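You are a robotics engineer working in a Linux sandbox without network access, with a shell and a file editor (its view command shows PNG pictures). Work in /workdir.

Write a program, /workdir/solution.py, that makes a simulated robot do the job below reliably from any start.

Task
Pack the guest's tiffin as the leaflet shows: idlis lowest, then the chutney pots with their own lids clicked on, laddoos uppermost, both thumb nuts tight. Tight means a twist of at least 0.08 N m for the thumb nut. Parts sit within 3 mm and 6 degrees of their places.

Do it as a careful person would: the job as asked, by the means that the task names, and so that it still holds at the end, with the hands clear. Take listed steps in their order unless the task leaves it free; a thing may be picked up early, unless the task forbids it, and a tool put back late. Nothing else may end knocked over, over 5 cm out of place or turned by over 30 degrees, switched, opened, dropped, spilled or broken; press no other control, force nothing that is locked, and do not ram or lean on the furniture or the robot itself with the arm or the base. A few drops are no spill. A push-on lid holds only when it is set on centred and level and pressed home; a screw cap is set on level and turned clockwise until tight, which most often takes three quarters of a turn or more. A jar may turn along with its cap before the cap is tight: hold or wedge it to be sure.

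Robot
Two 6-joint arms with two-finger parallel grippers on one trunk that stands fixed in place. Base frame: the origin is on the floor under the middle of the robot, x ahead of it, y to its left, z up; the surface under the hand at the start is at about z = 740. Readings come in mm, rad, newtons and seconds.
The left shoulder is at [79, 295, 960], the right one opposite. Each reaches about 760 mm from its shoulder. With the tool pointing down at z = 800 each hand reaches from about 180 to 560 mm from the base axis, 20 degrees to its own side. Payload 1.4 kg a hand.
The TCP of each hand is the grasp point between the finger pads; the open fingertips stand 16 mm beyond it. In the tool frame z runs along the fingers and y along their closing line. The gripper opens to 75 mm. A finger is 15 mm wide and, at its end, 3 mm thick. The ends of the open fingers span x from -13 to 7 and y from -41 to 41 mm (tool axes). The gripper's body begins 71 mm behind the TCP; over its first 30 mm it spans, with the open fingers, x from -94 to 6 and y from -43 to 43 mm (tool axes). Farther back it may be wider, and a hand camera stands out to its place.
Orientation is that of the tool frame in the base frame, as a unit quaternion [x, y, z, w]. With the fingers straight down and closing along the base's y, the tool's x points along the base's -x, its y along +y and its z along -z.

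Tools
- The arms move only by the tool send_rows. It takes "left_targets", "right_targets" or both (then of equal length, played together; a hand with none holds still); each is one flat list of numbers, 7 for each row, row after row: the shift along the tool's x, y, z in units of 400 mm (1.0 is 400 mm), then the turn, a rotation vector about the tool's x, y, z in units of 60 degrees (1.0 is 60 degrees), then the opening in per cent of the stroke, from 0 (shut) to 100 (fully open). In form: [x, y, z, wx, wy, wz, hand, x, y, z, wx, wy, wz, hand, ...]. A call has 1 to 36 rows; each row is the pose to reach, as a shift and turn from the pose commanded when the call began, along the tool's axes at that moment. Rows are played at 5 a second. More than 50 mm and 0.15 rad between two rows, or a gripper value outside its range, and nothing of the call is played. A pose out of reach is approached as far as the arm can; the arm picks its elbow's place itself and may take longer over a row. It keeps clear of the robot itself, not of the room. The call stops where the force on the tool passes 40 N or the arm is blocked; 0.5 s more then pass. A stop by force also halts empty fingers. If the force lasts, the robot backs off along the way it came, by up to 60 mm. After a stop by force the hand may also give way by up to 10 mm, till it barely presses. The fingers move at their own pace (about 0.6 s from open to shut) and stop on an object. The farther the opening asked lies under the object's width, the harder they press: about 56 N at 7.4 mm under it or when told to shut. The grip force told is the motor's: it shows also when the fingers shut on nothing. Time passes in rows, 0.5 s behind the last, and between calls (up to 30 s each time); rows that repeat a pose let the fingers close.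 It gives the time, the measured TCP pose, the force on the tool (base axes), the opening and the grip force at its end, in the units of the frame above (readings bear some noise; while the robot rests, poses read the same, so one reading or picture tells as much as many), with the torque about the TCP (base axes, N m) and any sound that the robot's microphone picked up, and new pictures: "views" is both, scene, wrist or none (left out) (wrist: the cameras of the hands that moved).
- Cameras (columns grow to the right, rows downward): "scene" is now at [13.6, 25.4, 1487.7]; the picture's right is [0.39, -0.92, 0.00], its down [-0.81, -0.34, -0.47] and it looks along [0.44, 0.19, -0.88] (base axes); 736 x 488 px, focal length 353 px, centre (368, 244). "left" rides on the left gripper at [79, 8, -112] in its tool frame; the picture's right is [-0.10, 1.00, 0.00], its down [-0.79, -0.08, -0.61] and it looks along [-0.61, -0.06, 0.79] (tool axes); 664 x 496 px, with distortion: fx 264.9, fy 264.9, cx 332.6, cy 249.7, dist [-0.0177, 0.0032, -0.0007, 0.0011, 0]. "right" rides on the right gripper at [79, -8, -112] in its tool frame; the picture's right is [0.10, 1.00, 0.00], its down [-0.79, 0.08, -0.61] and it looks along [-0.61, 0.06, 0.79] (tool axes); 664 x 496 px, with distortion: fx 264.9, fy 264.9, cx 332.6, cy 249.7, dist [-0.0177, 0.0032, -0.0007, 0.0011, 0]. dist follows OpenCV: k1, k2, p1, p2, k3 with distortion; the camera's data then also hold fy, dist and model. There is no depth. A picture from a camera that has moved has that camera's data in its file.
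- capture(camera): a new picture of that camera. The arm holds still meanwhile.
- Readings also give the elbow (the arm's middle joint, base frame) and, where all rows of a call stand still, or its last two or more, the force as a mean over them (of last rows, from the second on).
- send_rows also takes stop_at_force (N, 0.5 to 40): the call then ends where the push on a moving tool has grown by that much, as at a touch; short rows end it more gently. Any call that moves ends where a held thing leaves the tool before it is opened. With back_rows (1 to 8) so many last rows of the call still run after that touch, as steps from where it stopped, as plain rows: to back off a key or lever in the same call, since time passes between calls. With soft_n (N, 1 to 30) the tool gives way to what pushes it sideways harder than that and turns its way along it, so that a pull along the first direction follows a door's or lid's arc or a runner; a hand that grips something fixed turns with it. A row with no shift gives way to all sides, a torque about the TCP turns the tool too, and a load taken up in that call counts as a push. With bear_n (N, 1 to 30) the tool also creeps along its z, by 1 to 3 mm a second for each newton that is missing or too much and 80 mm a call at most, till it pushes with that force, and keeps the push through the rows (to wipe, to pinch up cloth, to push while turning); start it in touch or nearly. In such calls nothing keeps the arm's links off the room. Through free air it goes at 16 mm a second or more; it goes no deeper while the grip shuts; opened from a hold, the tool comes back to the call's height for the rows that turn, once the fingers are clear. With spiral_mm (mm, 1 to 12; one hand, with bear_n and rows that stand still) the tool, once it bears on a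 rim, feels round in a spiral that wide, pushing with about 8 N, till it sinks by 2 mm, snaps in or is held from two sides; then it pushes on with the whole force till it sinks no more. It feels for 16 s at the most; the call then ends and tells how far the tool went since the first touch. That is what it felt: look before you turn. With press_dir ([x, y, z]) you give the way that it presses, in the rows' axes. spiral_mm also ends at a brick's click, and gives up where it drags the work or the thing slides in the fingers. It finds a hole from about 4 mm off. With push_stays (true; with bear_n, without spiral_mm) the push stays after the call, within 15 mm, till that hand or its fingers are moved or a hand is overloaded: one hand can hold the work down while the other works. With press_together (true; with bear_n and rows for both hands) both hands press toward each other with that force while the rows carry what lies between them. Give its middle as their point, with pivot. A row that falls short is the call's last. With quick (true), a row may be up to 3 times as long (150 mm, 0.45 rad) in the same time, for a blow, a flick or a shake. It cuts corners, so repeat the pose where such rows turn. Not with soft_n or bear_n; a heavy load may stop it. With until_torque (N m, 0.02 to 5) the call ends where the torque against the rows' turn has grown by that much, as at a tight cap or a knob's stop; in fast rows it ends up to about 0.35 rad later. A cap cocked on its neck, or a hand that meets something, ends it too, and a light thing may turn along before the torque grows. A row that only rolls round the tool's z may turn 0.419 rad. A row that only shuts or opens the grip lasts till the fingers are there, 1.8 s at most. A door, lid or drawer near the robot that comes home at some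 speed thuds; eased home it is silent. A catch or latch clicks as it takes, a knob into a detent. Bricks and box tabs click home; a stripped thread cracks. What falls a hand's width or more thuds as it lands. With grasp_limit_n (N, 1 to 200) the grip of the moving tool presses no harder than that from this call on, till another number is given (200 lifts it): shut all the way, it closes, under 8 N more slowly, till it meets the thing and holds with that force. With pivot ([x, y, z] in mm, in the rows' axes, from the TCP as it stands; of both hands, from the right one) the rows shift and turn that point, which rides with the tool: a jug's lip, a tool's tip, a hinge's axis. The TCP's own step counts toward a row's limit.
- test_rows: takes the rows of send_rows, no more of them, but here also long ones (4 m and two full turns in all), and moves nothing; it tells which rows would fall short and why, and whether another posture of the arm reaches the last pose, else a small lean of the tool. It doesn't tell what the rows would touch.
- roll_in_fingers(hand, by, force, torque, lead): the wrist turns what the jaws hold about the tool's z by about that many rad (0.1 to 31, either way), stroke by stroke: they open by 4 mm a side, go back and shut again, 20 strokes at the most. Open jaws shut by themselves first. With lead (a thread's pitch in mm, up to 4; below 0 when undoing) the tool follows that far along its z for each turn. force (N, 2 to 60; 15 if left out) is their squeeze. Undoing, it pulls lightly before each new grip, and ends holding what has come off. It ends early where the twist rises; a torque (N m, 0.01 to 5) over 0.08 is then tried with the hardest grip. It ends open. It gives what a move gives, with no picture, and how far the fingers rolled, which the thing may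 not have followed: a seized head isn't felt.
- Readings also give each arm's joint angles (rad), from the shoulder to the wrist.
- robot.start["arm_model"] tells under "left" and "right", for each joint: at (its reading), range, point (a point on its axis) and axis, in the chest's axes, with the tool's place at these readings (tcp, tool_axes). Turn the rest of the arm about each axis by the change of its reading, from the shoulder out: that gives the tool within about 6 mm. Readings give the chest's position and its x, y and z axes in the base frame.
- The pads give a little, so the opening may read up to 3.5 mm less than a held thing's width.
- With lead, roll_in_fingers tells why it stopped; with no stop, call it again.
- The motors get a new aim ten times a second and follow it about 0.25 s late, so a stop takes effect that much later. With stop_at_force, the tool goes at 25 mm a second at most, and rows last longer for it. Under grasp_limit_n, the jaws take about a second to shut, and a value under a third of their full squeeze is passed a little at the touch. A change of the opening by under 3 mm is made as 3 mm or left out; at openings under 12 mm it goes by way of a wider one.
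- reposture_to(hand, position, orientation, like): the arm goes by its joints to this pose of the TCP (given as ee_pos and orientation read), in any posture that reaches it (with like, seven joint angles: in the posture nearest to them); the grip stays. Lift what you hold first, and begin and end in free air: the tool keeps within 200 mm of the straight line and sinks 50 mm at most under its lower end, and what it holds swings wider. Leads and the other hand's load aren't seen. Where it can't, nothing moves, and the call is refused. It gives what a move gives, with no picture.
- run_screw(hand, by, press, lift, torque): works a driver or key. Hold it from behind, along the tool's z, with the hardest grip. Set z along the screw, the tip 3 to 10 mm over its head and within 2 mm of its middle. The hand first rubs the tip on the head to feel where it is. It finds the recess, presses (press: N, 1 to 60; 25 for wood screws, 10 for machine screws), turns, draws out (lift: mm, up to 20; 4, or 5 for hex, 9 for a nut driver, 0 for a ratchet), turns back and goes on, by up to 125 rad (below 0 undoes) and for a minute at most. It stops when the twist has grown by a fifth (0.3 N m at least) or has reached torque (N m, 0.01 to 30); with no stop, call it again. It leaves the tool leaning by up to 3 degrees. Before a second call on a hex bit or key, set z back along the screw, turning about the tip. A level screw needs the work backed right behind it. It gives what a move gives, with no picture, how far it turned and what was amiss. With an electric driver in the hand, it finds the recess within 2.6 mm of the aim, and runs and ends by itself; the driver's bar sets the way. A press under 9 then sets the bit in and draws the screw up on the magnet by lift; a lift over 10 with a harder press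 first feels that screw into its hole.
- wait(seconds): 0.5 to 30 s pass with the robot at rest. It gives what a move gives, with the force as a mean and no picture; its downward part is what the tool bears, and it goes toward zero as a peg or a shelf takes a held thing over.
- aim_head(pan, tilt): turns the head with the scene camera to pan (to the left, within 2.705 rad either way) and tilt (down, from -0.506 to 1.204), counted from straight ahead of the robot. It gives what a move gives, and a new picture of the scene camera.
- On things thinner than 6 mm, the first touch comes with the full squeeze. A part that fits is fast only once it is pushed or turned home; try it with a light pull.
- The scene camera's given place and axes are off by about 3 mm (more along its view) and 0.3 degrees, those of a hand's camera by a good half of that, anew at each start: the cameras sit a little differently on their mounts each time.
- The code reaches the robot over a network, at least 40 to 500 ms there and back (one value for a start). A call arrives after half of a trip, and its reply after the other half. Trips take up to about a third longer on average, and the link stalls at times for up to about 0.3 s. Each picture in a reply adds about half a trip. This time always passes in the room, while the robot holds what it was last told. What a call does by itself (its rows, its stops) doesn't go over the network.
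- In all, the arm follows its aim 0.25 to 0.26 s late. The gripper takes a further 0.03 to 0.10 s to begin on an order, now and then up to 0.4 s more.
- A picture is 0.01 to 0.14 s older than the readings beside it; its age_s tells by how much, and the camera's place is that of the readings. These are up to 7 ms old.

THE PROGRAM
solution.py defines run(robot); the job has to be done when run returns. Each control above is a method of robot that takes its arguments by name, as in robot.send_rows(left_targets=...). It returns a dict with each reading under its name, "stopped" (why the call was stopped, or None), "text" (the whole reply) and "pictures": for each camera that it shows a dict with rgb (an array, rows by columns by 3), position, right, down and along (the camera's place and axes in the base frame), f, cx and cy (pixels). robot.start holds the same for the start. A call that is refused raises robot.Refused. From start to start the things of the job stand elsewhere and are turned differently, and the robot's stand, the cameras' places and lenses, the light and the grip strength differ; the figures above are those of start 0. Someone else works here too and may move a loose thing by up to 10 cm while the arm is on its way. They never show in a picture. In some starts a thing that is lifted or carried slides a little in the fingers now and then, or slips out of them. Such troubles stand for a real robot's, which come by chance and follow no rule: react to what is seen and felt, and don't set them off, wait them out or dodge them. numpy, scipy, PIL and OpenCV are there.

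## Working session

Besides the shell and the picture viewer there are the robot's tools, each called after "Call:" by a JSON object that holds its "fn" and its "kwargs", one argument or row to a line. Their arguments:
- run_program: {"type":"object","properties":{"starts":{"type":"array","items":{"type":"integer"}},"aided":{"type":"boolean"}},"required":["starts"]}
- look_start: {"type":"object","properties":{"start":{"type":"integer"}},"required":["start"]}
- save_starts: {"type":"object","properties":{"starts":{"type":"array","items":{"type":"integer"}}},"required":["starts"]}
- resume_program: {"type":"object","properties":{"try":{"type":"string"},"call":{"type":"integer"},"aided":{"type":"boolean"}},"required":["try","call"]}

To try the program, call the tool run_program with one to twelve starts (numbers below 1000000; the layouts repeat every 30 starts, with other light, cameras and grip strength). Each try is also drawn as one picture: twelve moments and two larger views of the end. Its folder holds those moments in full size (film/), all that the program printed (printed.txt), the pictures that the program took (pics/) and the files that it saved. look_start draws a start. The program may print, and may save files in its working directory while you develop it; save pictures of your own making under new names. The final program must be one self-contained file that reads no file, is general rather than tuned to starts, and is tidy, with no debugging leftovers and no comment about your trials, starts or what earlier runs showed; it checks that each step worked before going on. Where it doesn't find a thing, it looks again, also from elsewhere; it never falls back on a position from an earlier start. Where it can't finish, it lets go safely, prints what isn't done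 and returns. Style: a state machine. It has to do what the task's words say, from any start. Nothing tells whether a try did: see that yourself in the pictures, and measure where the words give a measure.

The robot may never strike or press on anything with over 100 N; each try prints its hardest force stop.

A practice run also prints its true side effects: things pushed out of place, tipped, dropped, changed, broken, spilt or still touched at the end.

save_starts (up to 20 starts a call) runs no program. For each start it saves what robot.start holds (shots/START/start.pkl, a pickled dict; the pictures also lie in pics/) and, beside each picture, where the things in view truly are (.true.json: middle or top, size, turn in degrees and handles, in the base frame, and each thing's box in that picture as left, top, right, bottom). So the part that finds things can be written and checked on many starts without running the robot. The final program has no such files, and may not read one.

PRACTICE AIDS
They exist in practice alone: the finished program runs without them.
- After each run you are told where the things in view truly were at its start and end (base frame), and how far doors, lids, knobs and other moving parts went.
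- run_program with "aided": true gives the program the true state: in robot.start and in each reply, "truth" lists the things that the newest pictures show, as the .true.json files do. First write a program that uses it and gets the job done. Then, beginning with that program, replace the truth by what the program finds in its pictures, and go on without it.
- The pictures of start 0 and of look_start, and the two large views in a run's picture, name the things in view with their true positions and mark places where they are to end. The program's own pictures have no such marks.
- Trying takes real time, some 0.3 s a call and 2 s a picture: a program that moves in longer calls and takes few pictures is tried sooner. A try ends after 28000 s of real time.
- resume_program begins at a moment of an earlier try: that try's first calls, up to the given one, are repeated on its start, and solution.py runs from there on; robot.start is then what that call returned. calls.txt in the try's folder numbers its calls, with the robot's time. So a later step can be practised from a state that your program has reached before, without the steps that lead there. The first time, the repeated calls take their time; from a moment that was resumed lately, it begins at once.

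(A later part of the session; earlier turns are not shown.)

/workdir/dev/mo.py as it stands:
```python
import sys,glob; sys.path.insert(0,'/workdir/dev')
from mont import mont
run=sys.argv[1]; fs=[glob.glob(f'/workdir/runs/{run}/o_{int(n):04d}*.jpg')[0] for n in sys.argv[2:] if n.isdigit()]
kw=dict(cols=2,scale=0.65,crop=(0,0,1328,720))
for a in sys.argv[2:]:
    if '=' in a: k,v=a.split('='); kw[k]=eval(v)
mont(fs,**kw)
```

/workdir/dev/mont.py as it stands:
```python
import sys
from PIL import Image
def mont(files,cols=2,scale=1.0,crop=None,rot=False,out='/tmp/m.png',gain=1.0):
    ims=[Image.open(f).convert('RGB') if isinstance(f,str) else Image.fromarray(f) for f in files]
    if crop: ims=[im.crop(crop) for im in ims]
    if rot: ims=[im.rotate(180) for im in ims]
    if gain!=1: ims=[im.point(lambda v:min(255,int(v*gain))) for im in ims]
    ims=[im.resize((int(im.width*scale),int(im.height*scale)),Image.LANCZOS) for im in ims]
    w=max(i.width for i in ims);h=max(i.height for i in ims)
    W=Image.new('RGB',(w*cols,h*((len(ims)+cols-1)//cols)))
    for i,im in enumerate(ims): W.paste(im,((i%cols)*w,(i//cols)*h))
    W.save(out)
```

```bash
cd /workdir; for s in 0 2 7 21; do echo "=== $s"; grep -E "SETBACK|RESULT|END|STOP|Trace|Error|sound|heard" runs/016_start$s/out.txt | cut -c1-220; done; sed -n 1,50p runs/016_start0/out.txt | cut -c1-200
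```

```text
=== 0
   SETBACK the fingers do not get down to the red pot lid
   SETBACK the fingers do not get down to the red pot lid
   SETBACK the fingers do not get down to the red pot lid
   SETBACK the fingers do not get down to the red pot lid
   SETBACK the fingers do not get down to the red pot lid
   SETBACK the fingers do not get down to the red pot lid
END clock 233.1 cpu 25 real 229
=== 2
   RESULT tin [0.4 0.2 5.6] yaw -0.2 tilt 0.3 off [0.4 0.2 0.9]
   RESULT tin [ 0.4  0.7 39.9] yaw -0.0 tilt 0.2 off [ 0.4  0.7 -4.1]
   RESULT green pot [ 0.5 21.2  4.1] yaw -0.2 tilt 0.3 off [ 0.5 -1.8  1.6]
   RESULT red pot [  0.  -25.4   4.1] yaw -0.0 tilt 2.5 off [ 0.  -2.4  1.6]
   RESULT green pot lid [ 0.5 -1.3 23.7] yaw 0.6 tilt 9.9 off [ 0.5 -1.3 -0.3]
   #352 STOP stopped in row 4 (left hand): the force on the tool passed its limit at 41 N (the readings are from after the stop); the commanded pose is now the measured one
Traceback (most recent call last):
END clock 675.4 cpu 62 real 893
=== 7
   RESULT tin [-2.  -1.7  3.5] yaw 0.2 tilt 1.2 off [-2.  -1.7 -1.2]
   SETBACK the tin does not go onto the rods
END clock 367.5 cpu 41 real 484
=== 21
   RESULT tin [-0.9 -0.5  5.2] yaw 0.3 tilt 0.5 off [-0.9 -0.5  0.5]
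   RESULT tin [ 0.5 -0.1 40.8] yaw -0.0 tilt 0.2 off [ 0.5 -0.1 -3.2]
   RESULT tin [-0.2  0.4 40.5] yaw -0.0 tilt 0.6 off [-0.2  0.4 -3.5]
   RESULT lid [ 0.2  1.  41.2] yaw -0.0 tilt 0.4 off [ 0.2  1.  -1.8]
   SETBACK the handle is not to be seen in the fingers
END clock 492.6 cpu 54 real 628
layout 0
#0 == survey step 0 frame
  #6 look 14
  #8 look 5
  #10 look 14
  #12 look 13
  #14 look 17
  #17 look 10
  #19 look 4
  #21 look 5
  #23 look 15
  #25 look 13
#25 == choose step 0 frame
   plan right red pot lid [235.2  20.6 740.1] yaw -0.0 tilt 0.0 pitch 0 to [ 355. -165.  740.] yaw 0.0 tilt 0.0 0.8s
#25 == fetch step 0 frame
    #27 fingers 54.0 -> 54.0  F 0.1
  #29 look 6 red pot lid 0.83/1.00 [235.3  20.8 740.1] yaw 0.1 tilt 0.0
   #30 right hand out of reach, approached as far as the arm can: row 2 (row 2: the arm would meet the robot's body; short by 6.0 mm and 0.0 rad)
  #31 look 6 red pot lid 0.88/1.00 [235.2  20.7 740.1] yaw 0.1 tilt 0.0
   #32 right hand out of reach, approached as far as the arm can: row 2 (row 2: the arm would meet the robot's body; short by 5.0 mm and 0.0 rad)
   #33 right hand out of reach, approached as far as the arm can: row 1 (row 1: the arm would meet the robot's body; short by 4.0 mm and 0.0 rad)
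   #34 right hand out of reach, approached as far as the arm can: row 1 (row 1: the arm would meet the robot's body; short by 3.0 mm and 0.0 rad)
   #35 right hand out of reach, approached as far as the arm can: row 2 (row 2: the arm would meet the robot's body; short by 5.0 mm and 0.0 rad)
   #36 right hand out of reach, approached as far as the arm can: row 1 (row 1: the arm would meet the robot's body; short by 3.0 mm and 0.0 rad)
    settle 20.1 -> 19.8 (5)
   #37 right hand out of reach, approached as far as the arm can: row 2 (row 2: the arm would meet the robot's body; short by 5.0 mm and 0.0 rad)
   #38 right hand out of reach, approached as far as the arm can: row 1 (row 1: the arm would meet the robot's body; short by 3.0 mm and 0.0 rad)
   #39 right hand out of reach, approached as far as the arm can: row 1 (row 1: the arm would meet the robot's body; short by 3.0 mm and 0.0 rad)
   #40 right hand out of reach, approached as far as the arm can: row 2 (row 2: the arm would meet the robot's body; short by 6.0 mm and 0.0 rad)
   #41 right hand out of reach, approached as far as the arm can: row 2 (row 2: the arm would meet the robot's body; short by 6.0 mm and 0.0 rad)
   #42 right hand out of reach, approached as far as the arm can: row 1 (row 1: the arm would meet the robot's body; short by 3.0 mm and 0.0 rad)
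    settle 25.7 -> 25.7 (5)
   SETBACK the fingers do not get down to the red pot lid
#42 == recover step 0 frame
    #43 fingers 60.0 -> 59.9  F 0.1
  #45 look 7 red pot lid 1.00/1.00 [235.2  20.8 740.1] yaw 0.1 tilt 0.0
#45 == choose step 0 frame
   plan right red pot lid [235.2  20.8 740.1] yaw 0.1 tilt 0.0 pitch 0 to [ 355. -165.  740.] yaw 0.0 tilt 0.0 0.5s
#45 == fetch step 0 frame
    #46 fingers 54.0 -> 54.0  F 0.0
  #48 look 6 red pot lid 0.96/1.00 [235.2  20.7 740.1] yaw 0.1 tilt 0.0
   #49 right hand out of reach, approached as far as the arm can: row 2 (row 2: the arm would meet the robot's body; short by 9.0 mm and 0.0 rad)
  #50 look 6 red pot lid 0.90/1.00 [235.2  20.7 740.1] yaw 0.1 tilt 0.0
   #51 right hand out of reach, approached as far as the arm can: row 1 (row 1: the arm would meet the robot's body; short by 3.0 mm and 0.0 rad)
   #52 right hand out of reach, approached as far as the arm can: row 2 (row 2: the arm would meet the robot's body; short by 6.0 mm and 0.0 rad)
   #53 right hand out of reach, approached as far as the arm can: row 1 (row 1: the arm would meet the robot's body; short by 3.0 mm and 0.0 rad)
   #54 right hand out of reach, approached as far as the arm can: row 2 (row 2: the arm would meet the robot's body; short by 6.0 mm and 0.0 rad)
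   #55 right hand out of reach, approached as far as the arm can: row 2 (row 2: the arm would meet the robot's body; short by 6.0 mm and 0.0 rad)
    settle 21.4 -> 21.4 (5)
   #56 right hand out of reach, approached as far as the arm can: row 2 (row 2: the arm would meet the robot's body; short by 6.0 mm and 0.0 rad)
```

```bash
cd /workdir && awk '/== choose step 3/{f=1} f' runs/016_start2/out.txt | cut -c1-210
```

```text
#161 == choose step 3 green pot
   plan left green pot [243.5 182.5 740.1] yaw -0.4 tilt 0.1 pitch 0 to [349.3 172.5 787.7] yaw 59.9 tilt 0.2 0.5s
#161 == fetch step 3 green pot
    #162 fingers 50.0 -> 50.2  F 0.0
  #164 look 8 green pot 0.75/1.00 [243.5 182.3 740.2] yaw -0.7 tilt 0.1 | truth [243. 181. 754.] yaw -143 tilt 0 z [740.0, 768.0]
  #166 look 6 green pot 0.69/1.00 [243.5 182.3 740.2] yaw -1.2 tilt 0.1 | truth [243. 181. 754.] yaw -143 tilt 0 z [740.0, 768.0]
    settle 0.8 -> 0.8 (0)
    settle 1.7 -> 0.7 (2)
    #170 fingers 0.0 -> 34.7  F 13.7
#172 == put_in step 3 green pot
  #174 look 15 green pot 0.89/0.58 [349.4 173.5 920. ] yaw -79.5 tilt 3.4 | truth [348. 171. 934.] yaw 139 tilt 1 z [919.0, 948.0] inhand [-2.6  3.2  0.2  0.3  0.5 -0.2]
  #176 look 12 green pot 0.96/0.58 [347.6 172.  837.4] yaw -80.5 tilt 1.3 | truth [346. 171. 851.] yaw 139 tilt 3 z [835.0, 866.0] inhand [-0.1 -1.2  0.1 -0.1  0.  -0.4]
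    settle 2.0 -> 0.6 (5)
  #182 look 12 green pot 0.89/0.58 [349.2 172.8 835. ] yaw -79.8 tilt 1.4 | truth [348. 172. 848.] yaw 139 tilt 3 z [833.0, 864.0] inhand [ 0.7 -1.2 -0.  -0.1 -0.1  0.1]
  #184 look 11 green pot 0.62/0.33 [349.1 172.7 794.7] yaw -79.8 tilt 0.9 | truth [349. 172. 808.] yaw 139 tilt 2 z [793.0, 823.0] inhand [ 0.2 -0.2  0.1 -0.1  0.  -0. ]
    settle 2.1 -> 1.7 (3)
    #190 fingers 41.0 -> 40.9  F 0.0
#191 == check step 3 green pot
  #192 look 11 green pot 0.62/0.67 [351.1 171.9 789.1] yaw 59.9 tilt 0.5 | truth [350. 171. 803.] yaw 139 tilt 0 z [789.0, 817.0]
  #194 look 14 green pot 0.56/1.00 [350.7 172.3 789.6] yaw 59.8 tilt 0.5 | truth [350. 171. 803.] yaw 139 tilt 0 z [789.0, 817.0]
   RESULT green pot [ 0.5 21.2  4.1] yaw -0.2 tilt 0.3 off [ 0.5 -1.8  1.6]
#194 == choose step 4 red pot
   plan left red pot [ 215.1 -203.1  740.4] yaw 0.6 tilt 0.0 pitch 39 to [388.7 149.8 788.2] yaw 60.0 tilt 0.1 0.3s
#194 == fetch step 4 red pot
    #195 fingers 50.0 -> 49.9  F 0.1
  #197 look 2 red pot 0.85/1.00 [ 215.  -203.   740.5] yaw 0.6 tilt 0.0 | truth [ 214. -203.  754.] yaw 78 tilt 0 z [740.0, 768.0]
  #199 look 1 red pot 0.79/1.00 [ 215.  -203.   740.5] yaw 0.4 tilt 0.0 | truth [ 214. -203.  754.] yaw 78 tilt 0 z [740.0, 768.0]
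    settle 1.8 -> 1.8 (0)
   #203 left hand out of reach, approached as far as the arm can: row 3 (row 3: the arm would meet the robot's body; short by 3.0 mm and 0.0 rad)
    settle 1.4 -> 1.1 (5)
    #206 fingers 0.0 -> 35.0  F 14.3
#208 == put_in step 4 red pot
  #210 look 12 red pot 1.00/0.71 [388.1 147.1 917.7] yaw 89.4 tilt 1.4 | truth [387. 146. 931.] yaw 168 tilt 0 z [917.0, 945.0] inhand [-0.1  1.1  0.1 -0.4  0.1  0.9]
  #212 look 12 red pot 0.88/0.69 [389.1 150.8 839.5] yaw 90.2 tilt 1.0 | truth [387. 150. 853.] yaw 168 tilt 2 z [839.0, 868.0] inhand [ 0.7 -0.5 -0.7 -0.1 -0.3  0. ]
    settle 2.1 -> 0.6 (2)
  #215 look 12 red pot 0.78/0.67 [389.1 149.8 835.6] yaw 90.4 tilt 1.0 | truth [387. 149. 849.] yaw 168 tilt 1 z [834.0, 863.0] inhand [ 0.2 -0.6 -0.4 -0.2 -0.2 -0.2]
  #217 look 10 red pot UNSEEN [389.9 150.2 796. ] yaw 89.9 tilt 0.1 | truth [388. 149. 809.] yaw 168 tilt 1 z [795.0, 824.0] inhand [-0.  0.  0.  0. -0. -0.]
    settle 1.5 -> 0.7 (2)
  #220 look 10 red pot UNSEEN [388.8 149.7 793.1] yaw 89.8 tilt 0.4 | truth [387. 148. 806.] yaw 168 tilt 2 z [792.0, 821.0] inhand [-0.  0.  0. -0. -0. -0.]
    settle 2.1 -> 2.8 (3)
    #226 fingers 41.0 -> 40.9  F 0.1
#227 == check step 4 red pot
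  #228 look 11 red pot UNSEEN [388.8 150.2 786. ] yaw 59.8 tilt 0.6 | truth [390. 147. 803.] yaw 167 tilt 0 z [789.0, 817.0]
  #230 look 13 red pot 0.65/0.71 [391.6 148.5 789.9] yaw 59.8 tilt 2.3 | truth [390. 147. 803.] yaw 167 tilt 0 z [789.0, 817.0]
   RESULT red pot [  0.  -25.4   4.1] yaw -0.0 tilt 2.5 off [ 0.  -2.4  1.6]
#230 == choose step 5 green pot lid
   plan left green pot lid [278.4  -5.2 740.3] yaw 1.7 tilt 0.2 pitch 0 to [351.1 172.7 814.7] yaw 59.6 tilt 2.2 1.2s
#230 == fetch step 5 green pot lid
    #231 fingers 54.0 -> 53.9  F 0.0
  #233 look 10 green pot lid 0.71/1.00 [278.4  -5.2 740.3] yaw 1.8 tilt 0.2
  #235 look 8 green pot lid 0.88/1.00 [278.4  -5.1 740.3] yaw 1.7 tilt 0.2
    settle 1.7 -> 1.7 (0)
    settle 0.6 -> 0.6 (0)
    #237 fingers 0.0 -> 40.9  F 10.7
#239 == put_in step 5 green pot lid
  #241 look 14 green pot lid 0.90/0.65 [350.4 172.2 921.2] yaw 69.5 tilt 2.8 inhand [ 1.1  0.5 -0.  -0.  -0.1  0.7]
  #243 look 14 green pot lid 0.90/0.65 [350.6 173.4 845.6] yaw 69.9 tilt 2.0 inhand [-1.3 -0.2 -0.  -0.1  0.2 -0.1]
    settle 10.4 -> 0.6 (3)
  #247 look 11 green pot lid 0.87/0.65 [359.4 167.  845.8] yaw 68.8 tilt 9.3 inhand [-0.8 -0.2  0.  -0.   0.  -0.1]
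  #249 look 11 green pot lid 0.74/0.65 [358.  166.6 823.3] yaw 69.1 tilt 10.1 inhand [-0.1 -0.  -0.  -0.1 -0.   0.1]
    settle 2.1 -> 2.6 (5)
  #255 look 12 green pot lid 0.68/0.65 [362.1 167.7 821. ] yaw 70.1 tilt 9.9 inhand [-0.4  0.1  0.   0.1  0.  -0.2]
    settle 2.8 -> 1.3 (5)
  #261 look 13 green pot lid 0.74/0.65 [359.9 165.7 821.6] yaw 69.5 tilt 9.9 inhand [-0.2  0.4  0.   0.3 -0.1 -0.3]
    settle 2.3 -> 1.4 (5)
    settle 2.0 -> 1.9 (3)
    #272 fingers 45.6 -> 45.6  F 0.0
#273 == click_on step 5 green pot lid
  #274 look 11 green pot lid 0.80/0.85 [359.9 168.5 817.3] yaw 60.3 tilt 18.1
    #276 fingers 0.0 -> 0.0  F 43.4
  #277 look 14 green pot lid 0.80/0.83 [362.4 166.5 817.1] yaw 62.5 tilt 15.9
    settle 1.1 -> 0.5 (1)
#285 == check step 5 green pot lid
  #286 look 12 green pot lid 0.74/0.81 [362.9 166.  816.6] yaw 62.2 tilt 15.8
  #288 look 15 green pot lid 0.94/1.00 [362.6 166.2 816.9] yaw 62.4 tilt 15.5
   RESULT green pot lid [ 0.5 -1.3 23.7] yaw 0.6 tilt 9.9 off [ 0.5 -1.3 -0.3]
#288 == choose step 6 red pot lid
   plan left red pot lid [201.5 -63.1 740.1] yaw -0.3 tilt 0.1 pitch 45 to [391.2 148.8 814.9] yaw 59.7 tilt 1.0 0.6s
#288 == fetch step 6 red pot lid
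    #289 fingers 54.0 -> 54.2  F 0.0
  #292 look 3 red pot lid 0.96/1.00 [201.5 -63.  740.2] yaw -0.5 tilt 0.1
  #294 look 3 red pot lid 0.92/1.00 [201.4 -63.  740.2] yaw -0.1 tilt 0.1
    settle 2.5 -> 1.4 (1)
    settle 1.4 -> 0.8 (5)
    #302 fingers 0.0 -> 41.2  F 10.3
#304 == put_in step 6 red pot lid
  #307 look 12 red pot lid 1.00/0.75 [396.7 148.3 927.7] yaw 129.7 tilt 0.7 inhand [-0.   0.6  0.  -0.9 -0.1  1.2]
  #309 look 10 red pot lid 1.00/0.75 [392.3 150.9 846.6] yaw 130.3 tilt 0.7 inhand [-0.1 -0.2  0.1 -0.5  0.1  0.6]
    settle 2.9 -> 0.9 (5)
  #315 look 10 red pot lid 1.00/0.75 [391.2 147.4 844.8] yaw 129.7 tilt 1.0 inhand [ 0.1 -0.2 -0.1 -0.2 -0.   0.4]
    settle 1.1 -> 0.6 (3)
  #319 look 10 red pot lid 1.00/0.75 [391.  148.6 844.4] yaw 129.6 tilt 0.7 inhand [-0.  -0.2  0.  -0.2  0.   0.3]
  #321 look 9 red pot lid 0.81/0.75 [395.8 147.6 827. ] yaw 129.7 tilt 1.0 inhand [-0.1  0.1 -0.   0.   0.1  0.2]
    settle 6.0 -> 1.8 (5)
  #327 look 9 red pot lid 0.74/0.40 [393.9 148.9 821.4] yaw 130.4 tilt 0.8 inhand [-0.1 -0.1 -0.3 -0.9  0.1 -0.3]
    settle 3.6 -> 0.8 (2)
  #330 look 9 red pot lid 0.78/0.38 [391.3 148.8 821.5] yaw 129.6 tilt 0.8 inhand [ 0.1 -0.5  0.2 -0.2 -0.2 -0.3]
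    settle 1.2 -> 0.6 (1)
    settle 3.9 -> 5.8 (3)
    #337 fingers 45.3 -> 45.3  F 0.0
#338 == click_on step 6 red pot lid
  #339 look 10 red pot lid UNSEEN [382.8 151.5 807. ] yaw 59.9 tilt 2.8
    #341 fingers 0.0 -> 0.9  F 0.0
  #342 look 13 red pot lid UNSEEN [382.8 151.6 807. ] yaw 59.9 tilt 2.8
    settle 4.9 -> 3.5 (5)
   #352 STOP stopped in row 4 (left hand): the force on the tool passed its limit at 41 N (the readings are from after the stop); the commanded pose is now the measured one
Traceback (most recent call last):
  File "solution.py", line 2037, in dev_run
    try: state=state()
               ~~~~~^^
  File "solution.py", line 1904, in click_on
    arm.press(cap, inverse(cap.pose()) @ pose(R, carry(cap.pose(), cap.kind.height * UP) - R @ [1, 0, FINGER_END]))
    ~~~~~~~~~^^^^^^^^^^^^^^^^^^^^^^^^^^^^^^^^^^^^^^^^^^^^^^^^^^^^^^^^^^^^^^^^^^^^^^^^^^^^^^^^^^^^^^^^^^^^^^^^^^^^^^
  File "solution.py", line 1706, in press
    self.play([self.bearing(start, force, tips) for force in np.linspace(high, 0, 8)])
    ~~~~~~~~~^^^^^^^^^^^^^^^^^^^^^^^^^^^^^^^^^^^^^^^^^^^^^^^^^^^^^^^^^^^^^^^^^^^^^^^^^
  File "solution.py", line 1456, in play
    reply = self.take(self.robot.send_rows(**{self.side + "_targets": [float(v) for v in rows]}, **options))
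                      ~~~~~~~~~~~~~~~~~~~~^^^^^^^^^^^^^^^^^^^^^^^^^^^^^^^^^^^^^^^^^^^^^^^^^^^^^^^^^^^^^^^^^
  File "solution.py", line 1949, in call
    r=f(**kw); self.log.append((name,kw,r))
Refused: row 1 steps farther than a row can; nothing moved

END clock 675.4 cpu 62 real 893
```

```bash
cd /workdir && awk '/== choose step 1/{f=1} f' runs/016_start7/out.txt | cut -c1-210 | head -90; echo; awk '/== choose step 4/{f=1} f' runs/016_start21/out.txt | cut -c1-210
```

```text
#70 == choose step 1 tin
   plan left tin [383.5 381.3 740.1] yaw 125.1 tilt 0.1 pitch 32 to [370.2  98.3 744.7] yaw 60.0 tilt 0.0 2.1s
#70 == fetch step 1 tin
    #71 fingers 23.0 -> 23.4  F 0.0
  #73 look 8 tin 0.88/0.87 [383.4 381.4 740.1] yaw 125.2 tilt 0.1 | truth [384. 380. 763.] yaw -55 tilt 0 z [740.0, 786.0] doubted ['red pot']
  #75 look 8 tin 0.82/0.72 [383.4 381.4 740.1] yaw 125.2 tilt 0.1 | truth [384. 380. 763.] yaw -55 tilt 0 z [740.0, 786.0] doubted ['red pot']
    settle 2.5 -> 1.1 (1)
    settle 2.6 -> 0.9 (2)
    #80 fingers 0.0 -> 3.2  F 49.9
#82 == thread step 1 tin
  #84 look 8 tin 0.84/0.58 [370.   98.6 921.2] yaw 58.9 tilt 2.2 | truth [370. 100. 944.] yaw -120 tilt 1 z [920.0, 969.0] inhand [-1.1 -0.8  2.9 -2.5  1.4  0.8] doubted ['red pot']
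  #86 look 7 tin 0.89/0.58 [368.6  98.5 875.8] yaw 59.8 tilt 0.1 | truth [369.  99. 899.] yaw -120 tilt 1 z [874.0, 923.0] inhand [-0.1  0.2 -0.   0.4 -0.4 -0.5] doubted ['red pot']
    settle 1.7 -> 0.5 (5)
  #92 look 7 tin 0.89/0.58 [369.8  97.9 874.1] yaw 60.1 tilt 0.2 | truth [370.  98. 897.] yaw -119 tilt 1 z [872.0, 922.0] inhand [-0.   0.   0.   0.1 -0.1 -0.1] doubted ['red pot']
  #94 look 6 tin 0.80/0.58 [369.2  96.6 866.1] yaw 60.1 tilt 0.3 | truth [370.  97. 889.] yaw -119 tilt 1 z [864.0, 913.0] inhand [-0.1 -0.   0.  -0.   0.   0. ] doubted ['red pot']
  #96 look 7 tin 0.96/0.43 [369.9  96.7 806.7] yaw 59.8 tilt 0.3 | truth [371.  98. 830.] yaw -119 tilt 1 z [805.0, 854.0] inhand [ 0.3 -0.2  0.3 -0.4 -0.1  0.3]
  #98 look 7 tin 0.93/0.44 [369.1  97.2 749.2] yaw 59.9 tilt 0.2 | truth [370.  99. 773.] yaw -119 tilt 1 z [748.0, 798.0] inhand [-0.  -0.   0.1 -0.1  0.1  0.2]
  #100 look 8 tin 0.93/0.44 [369.9  96.5 745.4] yaw 60.1 tilt 0.3 | truth [371.  98. 769.] yaw -119 tilt 1 z [744.0, 794.0] inhand [-0.1 -0.1  0.1 -0.2  0.2  0.1]
    #102 fingers 13.2 -> 13.3  F 0.0
#103 == check step 1 tin
  #104 look 11 tin 0.76/0.58 [371.   94.9 743.5] yaw 60.6 tilt 1.6 | truth [371.  99. 768.] yaw -119 tilt 0 z [745.0, 791.0]
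  #106 look 11 tin 0.91/0.59 [370.6  95.3 743.5] yaw 60.7 tilt 1.3 | truth [371.  99. 768.] yaw -119 tilt 0 z [745.0, 791.0]
   RESULT tin [-2.  -1.7  3.5] yaw 0.2 tilt 1.2 off [-2.  -1.7 -1.2]
#106 == choose step 2 tin
   plan left tin [388.2 648.9 740. ] yaw 104.7 tilt 0.0 pitch 16 to [370.4  96.2 787.5] yaw 60.7 tilt 1.3 0.8s
#106 == fetch step 2 tin
    #107 fingers 23.0 -> 23.0  F 0.0
  #110 look 1 tin 0.94/0.92 [388.3 649.7 739.9] yaw 104.8 tilt 0.1 | truth [390. 647. 763.] yaw 105 tilt 0 z [740.0, 786.0]
  #112 look 1 tin 0.88/0.81 [388.2 649.6 739.9] yaw 104.8 tilt 0.1 | truth [390. 647. 763.] yaw 105 tilt 0 z [740.0, 786.0]
    settle 2.6 -> 0.7 (1)
    settle 2.5 -> 1.0 (5)
    #120 fingers 0.0 -> 4.3  F 50.2
#122 == thread step 2 tin
  #125 look 12 tin 0.79/0.73 [369.2  92.9 918.5] yaw -112.6 tilt 1.8 | truth [370.  92. 941.] yaw -113 tilt 2 z [915.0, 966.0] inhand [-0.1  0.7 -6.4 -5.4 -0.3 -0.2]
  #127 look 13 tin 0.95/0.56 [369.7  97.9 876.8] yaw -118.9 tilt 1.0 | truth [369.  97. 899.] yaw -119 tilt 1 z [874.0, 924.0] inhand [ 0.1  0.1 -0.1  0.1  0.1 -0.2]
    settle 1.0 -> 0.8 (5)
  #133 look 13 tin 0.95/0.58 [370.2  97.3 874.8] yaw -118.9 tilt 1.4 | truth [370.  97. 897.] yaw -119 tilt 2 z [871.0, 922.0] inhand [ 0.1  0.  -0.   0.1  0.  -0.2]
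    settle 0.8 -> 0.3 (4)
  #138 look 13 tin 0.95/0.58 [370.3  98.3 875.9] yaw -118.7 tilt 1.2 | truth [370.  98. 898.] yaw -119 tilt 1 z [872.0, 923.0] inhand [-0.  -0.1 -0.  -0.   0.1 -0.1]
  #140 look 13 tin 0.86/0.51 [370.3  98.1 865.4] yaw -118.7 tilt 1.5 | truth [370.  98. 887.] yaw -119 tilt 2 z [862.0, 913.0] inhand [ 0.  -0.2 -0.1 -0.2  0.   0.1]
  #142 look 13 tin 0.92/0.57 [370.5  99.4 875.5] yaw -118.8 tilt 0.9 | truth [370.  98. 897.] yaw -119 tilt 1 z [872.0, 921.0] inhand [-0.   0.1  0.1  0.2  0.1 -0.2]
    settle 1.1 -> 0.8 (5)
  #148 look 13 tin 0.95/0.57 [369.7  97.9 876.2] yaw -118.8 tilt 0.9 | truth [369.  97. 898.] yaw -119 tilt 1 z [873.0, 922.0] inhand [ 0.  0. -0. -0. -0.  0.]
    settle 0.8 -> 0.6 (5)
  #154 look 13 tin 0.93/0.57 [370.8  98.1 875.8] yaw -118.7 tilt 0.7 | truth [370.  97. 897.] yaw -119 tilt 1 z [873.0, 922.0] inhand [ 0.  0.  0.  0.  0. -0.]
  #156 look 13 tin 0.88/0.57 [371.3  97.5 867.2] yaw -118.7 tilt 0.9 | truth [371.  97. 889.] yaw -119 tilt 1 z [864.0, 914.0] inhand [ 0.2  0.  -0.  -0.  -0.2  0.2]
  #158 look 13 tin 0.92/0.57 [369.7  99.1 871.7] yaw -118.7 tilt 0.8 | truth [370.  98. 894.] yaw -119 tilt 1 z [869.0, 918.0] inhand [-0.  0.  0. -0.  0.  0.]
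    settle 2.2 -> 0.7 (5)
  #164 look 13 tin 0.95/0.57 [370.7  98.5 877.1] yaw -118.3 tilt 0.8 | truth [370.  98. 898.] yaw -119 tilt 1 z [874.0, 923.0] inhand [-0.2  0.   0.   0.1  0.2 -0.2]
    settle 0.9 -> 0.8 (5)
  #170 look 13 tin 0.92/0.57 [370.   99.2 874.6] yaw -118.6 tilt 0.8 | truth [370.  98. 896.] yaw -119 tilt 1 z [872.0, 920.0] inhand [-0.  0. -0.  0.  0. -0.]
    settle 1.0 -> 0.5 (4)
  #176 look 13 tin 0.83/0.55 [370.3  98.  867.2] yaw -118.6 tilt 0.9 | truth [370.  97. 889.] yaw -119 tilt 1 z [864.0, 913.0] inhand [-0.2 -0.1 -0.  -0.1  0.2 -0.1]
  #178 look 13 tin 0.95/0.57 [370.3  98.3 874.8] yaw -118.7 tilt 0.8 | truth [370.  97. 896.] yaw -119 tilt 1 z [872.0, 920.0] inhand [ 0.1  0.1  0.   0.1 -0.  -0. ]
  #180 look 13 tin 0.86/0.51 [369.8  98.2 865.6] yaw -118.7 tilt 0.9 | truth [370.  98. 887.] yaw -119 tilt 1 z [863.0, 911.0] inhand [ 0.1 -0.1 -0.1 -0.2 -0.2  0.2]
  #182 look 13 tin 0.92/0.57 [369.5  98.7 872.8] yaw -118.8 tilt 1.0 | truth [369.  98. 894.] yaw -119 tilt 1 z [870.0, 919.0] inhand [ 0.   0.1  0.1  0.2  0.  -0.1]
    settle 1.8 -> 1.4 (5)
  #188 look 13 tin 0.95/0.57 [370.   98.1 878.3] yaw -118.3 tilt 0.8 | truth [370.  97. 900.] yaw -119 tilt 1 z [875.0, 924.0] inhand [-0.  0. -0.  0.  0. -0.]
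    settle 1.4 -> 0.9 (5)
  #194 look 13 tin 0.93/0.57 [371.1  98.9 875.3] yaw -118.6 tilt 0.8 | truth [371.  98. 897.] yaw -119 tilt 1 z [872.0, 921.0] inhand [ 0.  0.  0.  0. -0. -0.]
    settle 1.0 -> 0.6 (5)
  #201 look 13 tin 0.84/0.57 [371.1  98.5 866.4] yaw -118.5 tilt 0.7 | truth [371.  98. 888.] yaw -119 tilt 1 z [863.0, 912.0] inhand [ 0.   0.1 -0.   0.1  0.  -0. ]
   SETBACK the tin does not go onto the rods
#201 == recover step 2 tin
#201 == finish step 2 tin
Not done: tin
Not done: tin
Not done: laddoo
Not done: laddoo
Not done: laddoo
Not done: laddoo
Not done: lid
Not done: handle
Not done: thumb nut
Not done: thumb nut
END clock 367.5 cpu 41 real 484

#196 == choose step 4 lid
   plan left lid [518.4 464.9 740.3] yaw 68.8 tilt 0.1 pitch 16 to [400.    9.  869.2] yaw 89.2 tilt 0.0 0.6s
#196 == fetch step 4 lid
    #197 fingers 40.0 -> 39.8  F 0.1
  #199 look 6 lid 1.00/0.95 [518.1 464.7 740.4] yaw 68.8 tilt 0.1 | truth [516. 462. 752.] yaw -111 tilt 0 z [740.0, 765.0] doubted ['red pot lid']
  #201 look 5 lid 1.00/0.90 [518.  464.5 740.5] yaw 68.8 tilt 0.1 | truth [516. 462. 752.] yaw -111 tilt 0 z [740.0, 765.0] doubted ['red pot lid']
    settle 3.4 -> 1.4 (1)
    settle 2.0 -> 0.2 (1)
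    #205 fingers 0.0 -> 20.8  F 47.4
#207 == thread step 4 lid
  #209 look 12 lid 0.92/0.88 [399.   11.9 915.9] yaw 88.8 tilt 1.2 | truth [398.  11. 926.] yaw -91 tilt 1 z [911.0, 940.0] inhand [ 0.4 -0.3  0.3 -0.1  0.1 -0.7]
  #211 look 12 lid 0.93/0.88 [399.6   9.7 906.4] yaw 89.2 tilt 0.1 | truth [399.   9. 916.] yaw -91 tilt 0 z [903.0, 929.0] inhand [ 0. -0.  0. -0.  0.  0.]
    settle 1.1 -> 0.4 (1)
  #213 look 12 lid 0.96/0.88 [399.    8.5 904.9] yaw 89.6 tilt 0.3 | truth [398.   7. 915.] yaw -90 tilt 0 z [902.0, 927.0] inhand [ 0.  0. -0.  0. -0. -0.]
    settle 0.7 -> 0.4 (2)
  #216 look 12 lid 0.95/0.88 [399.4   8.6 905.4] yaw 89.6 tilt 0.2 | truth [399.   8. 915.] yaw -90 tilt 0 z [902.0, 928.0] inhand [ 0. -0.  0. -0. -0.  0.]
  #218 look 12 lid 0.96/0.82 [399.2   8.6 895.5] yaw 89.6 tilt 0.2 | truth [398.   8. 905.] yaw -90 tilt 0 z [892.0, 918.0] inhand [-0.1  0.  -0.1  0.2 -0.  -0.3]
  #220 look 12 lid 0.99/0.75 [398.9   8.9 873.3] yaw 89.6 tilt 0.4 | truth [398.   8. 883.] yaw -90 tilt 0 z [870.0, 896.0] inhand [ 0.  -0.  -0.  -0.1 -0.   0.2]
  #222 look 11 lid 0.98/0.75 [398.8   9.  869.7] yaw 89.6 tilt 0.3 | truth [398.   8. 879.] yaw -90 tilt 0 z [867.0, 892.0] inhand [ 0.  0.  0.  0.  0. -0.]
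    #224 fingers 32.0 -> 31.9  F 0.1
#225 == check step 4 lid
  #226 look 13 lid 0.97/0.80 [398.4   9.2 867.5] yaw 89.4 tilt 0.3 | truth [398.   8. 877.] yaw -90 tilt 0 z [865.0, 890.0]
  #228 look 14 lid 0.96/0.88 [398.4   9.1 867.4] yaw 89.4 tilt 0.3 | truth [398.   8. 877.] yaw -90 tilt 0 z [865.0, 890.0]
   RESULT lid [ 0.2  1.  41.2] yaw -0.0 tilt 0.4 off [ 0.2  1.  -1.8]
#228 == choose step 5 handle
   plan left handle [327.3 108.2 740.1] yaw 69.9 tilt 0.1 pitch 24 to [398.4   9.2 874.6] yaw 89.4 tilt 0.3 0.1s
#228 == fetch step 5 handle
    #229 fingers 32.0 -> 31.9  F 0.1
  #231 look 9 handle 1.00/0.67 [327.3 108.2 740.1] yaw 69.9 tilt 0.1 | truth [326. 108. 761.] yaw -110 tilt 0 z [740.0, 783.0]
  #233 look 7 handle 1.00/0.66 [327.3 108.2 740.1] yaw 69.9 tilt 0.1 | truth [326. 108. 761.] yaw -110 tilt 0 z [740.0, 783.0]
    settle 3.0 -> 1.0 (1)
    settle 1.0 -> 1.0 (5)
    #241 fingers 0.0 -> 13.0  F 50.7
#243 == thread step 5 handle
  #245 look 12 handle UNSEEN [398.5  12.6 914.4] yaw 89.5 tilt 0.9 | truth [398.  12. 935.] yaw -91 tilt 1 z [913.0, 958.0] inhand [ 0. -0. -0.  0.  0.  0.]
   SETBACK the handle is not to be seen in the fingers
#245 == recover step 5 handle
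#245 == finish step 5 handle
Not done: handle
Not done: thumb nut
Not done: thumb nut
END clock 492.6 cpu 54 real 628
```

```bash
cd /workdir && python3 dev/mo.py 016_start2 194 217 243 247 288 339 "crop=(330,100,1000,640)" scale=0.85 cols=3
```

```text
(no output)
```

View /tmp/m.png

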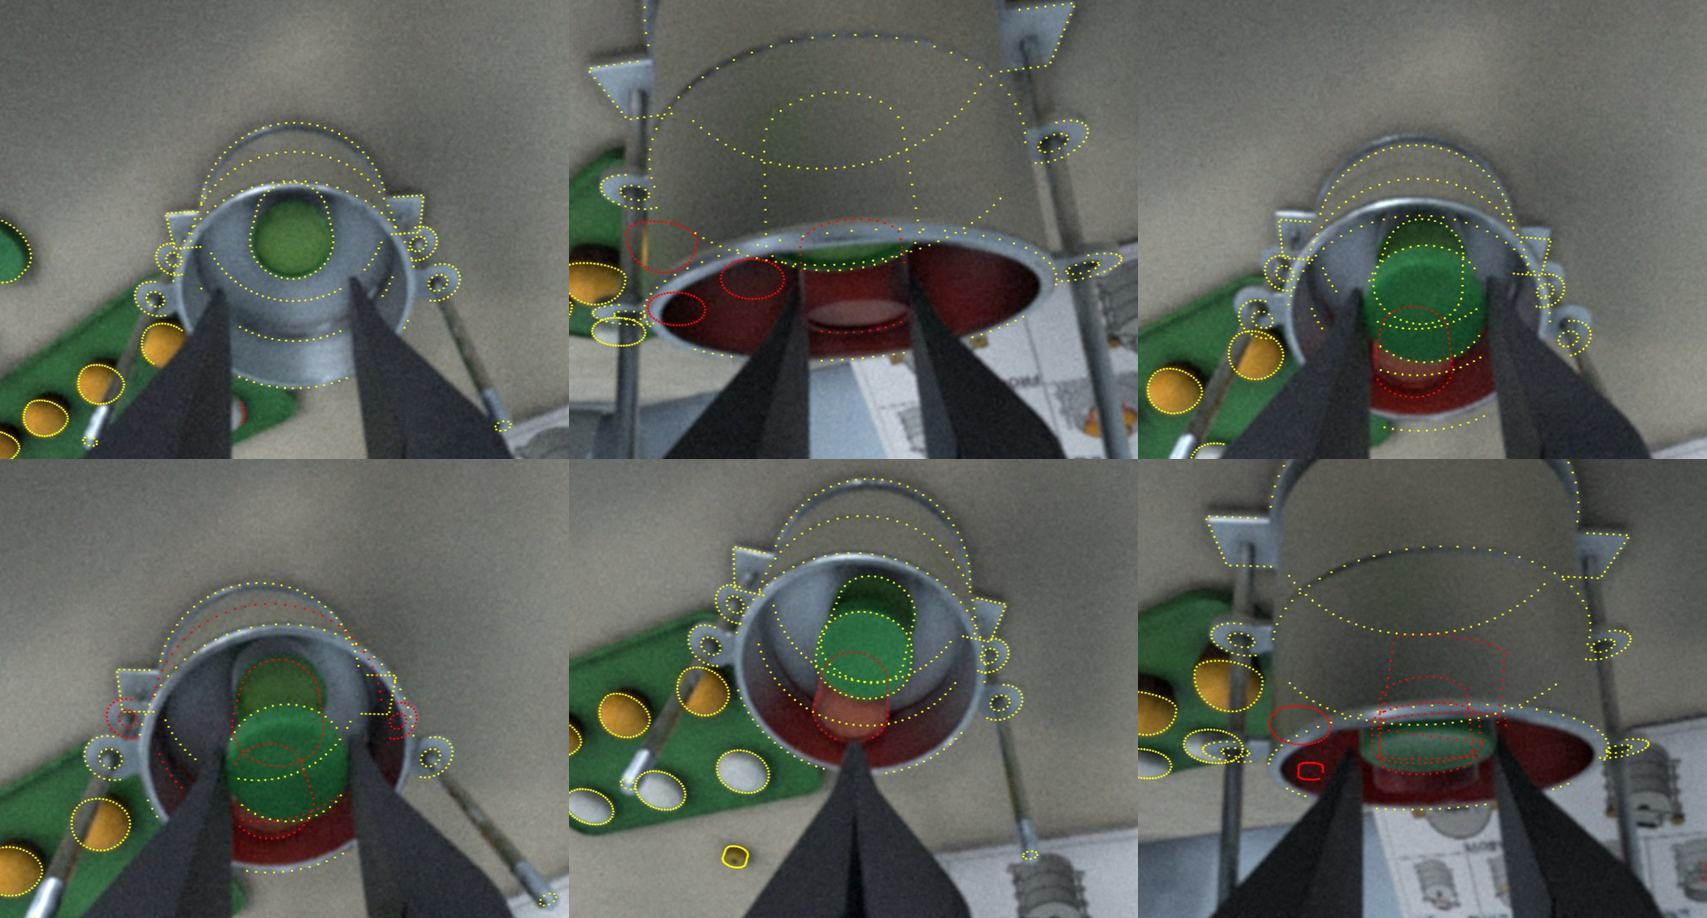

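```bash
cd /workdir && python3 dev/mo.py 016_start21 228 231 233 245 "crop=(230,100,1100,740)" scale=0.95 cols=2
```

```text
(no output)
```

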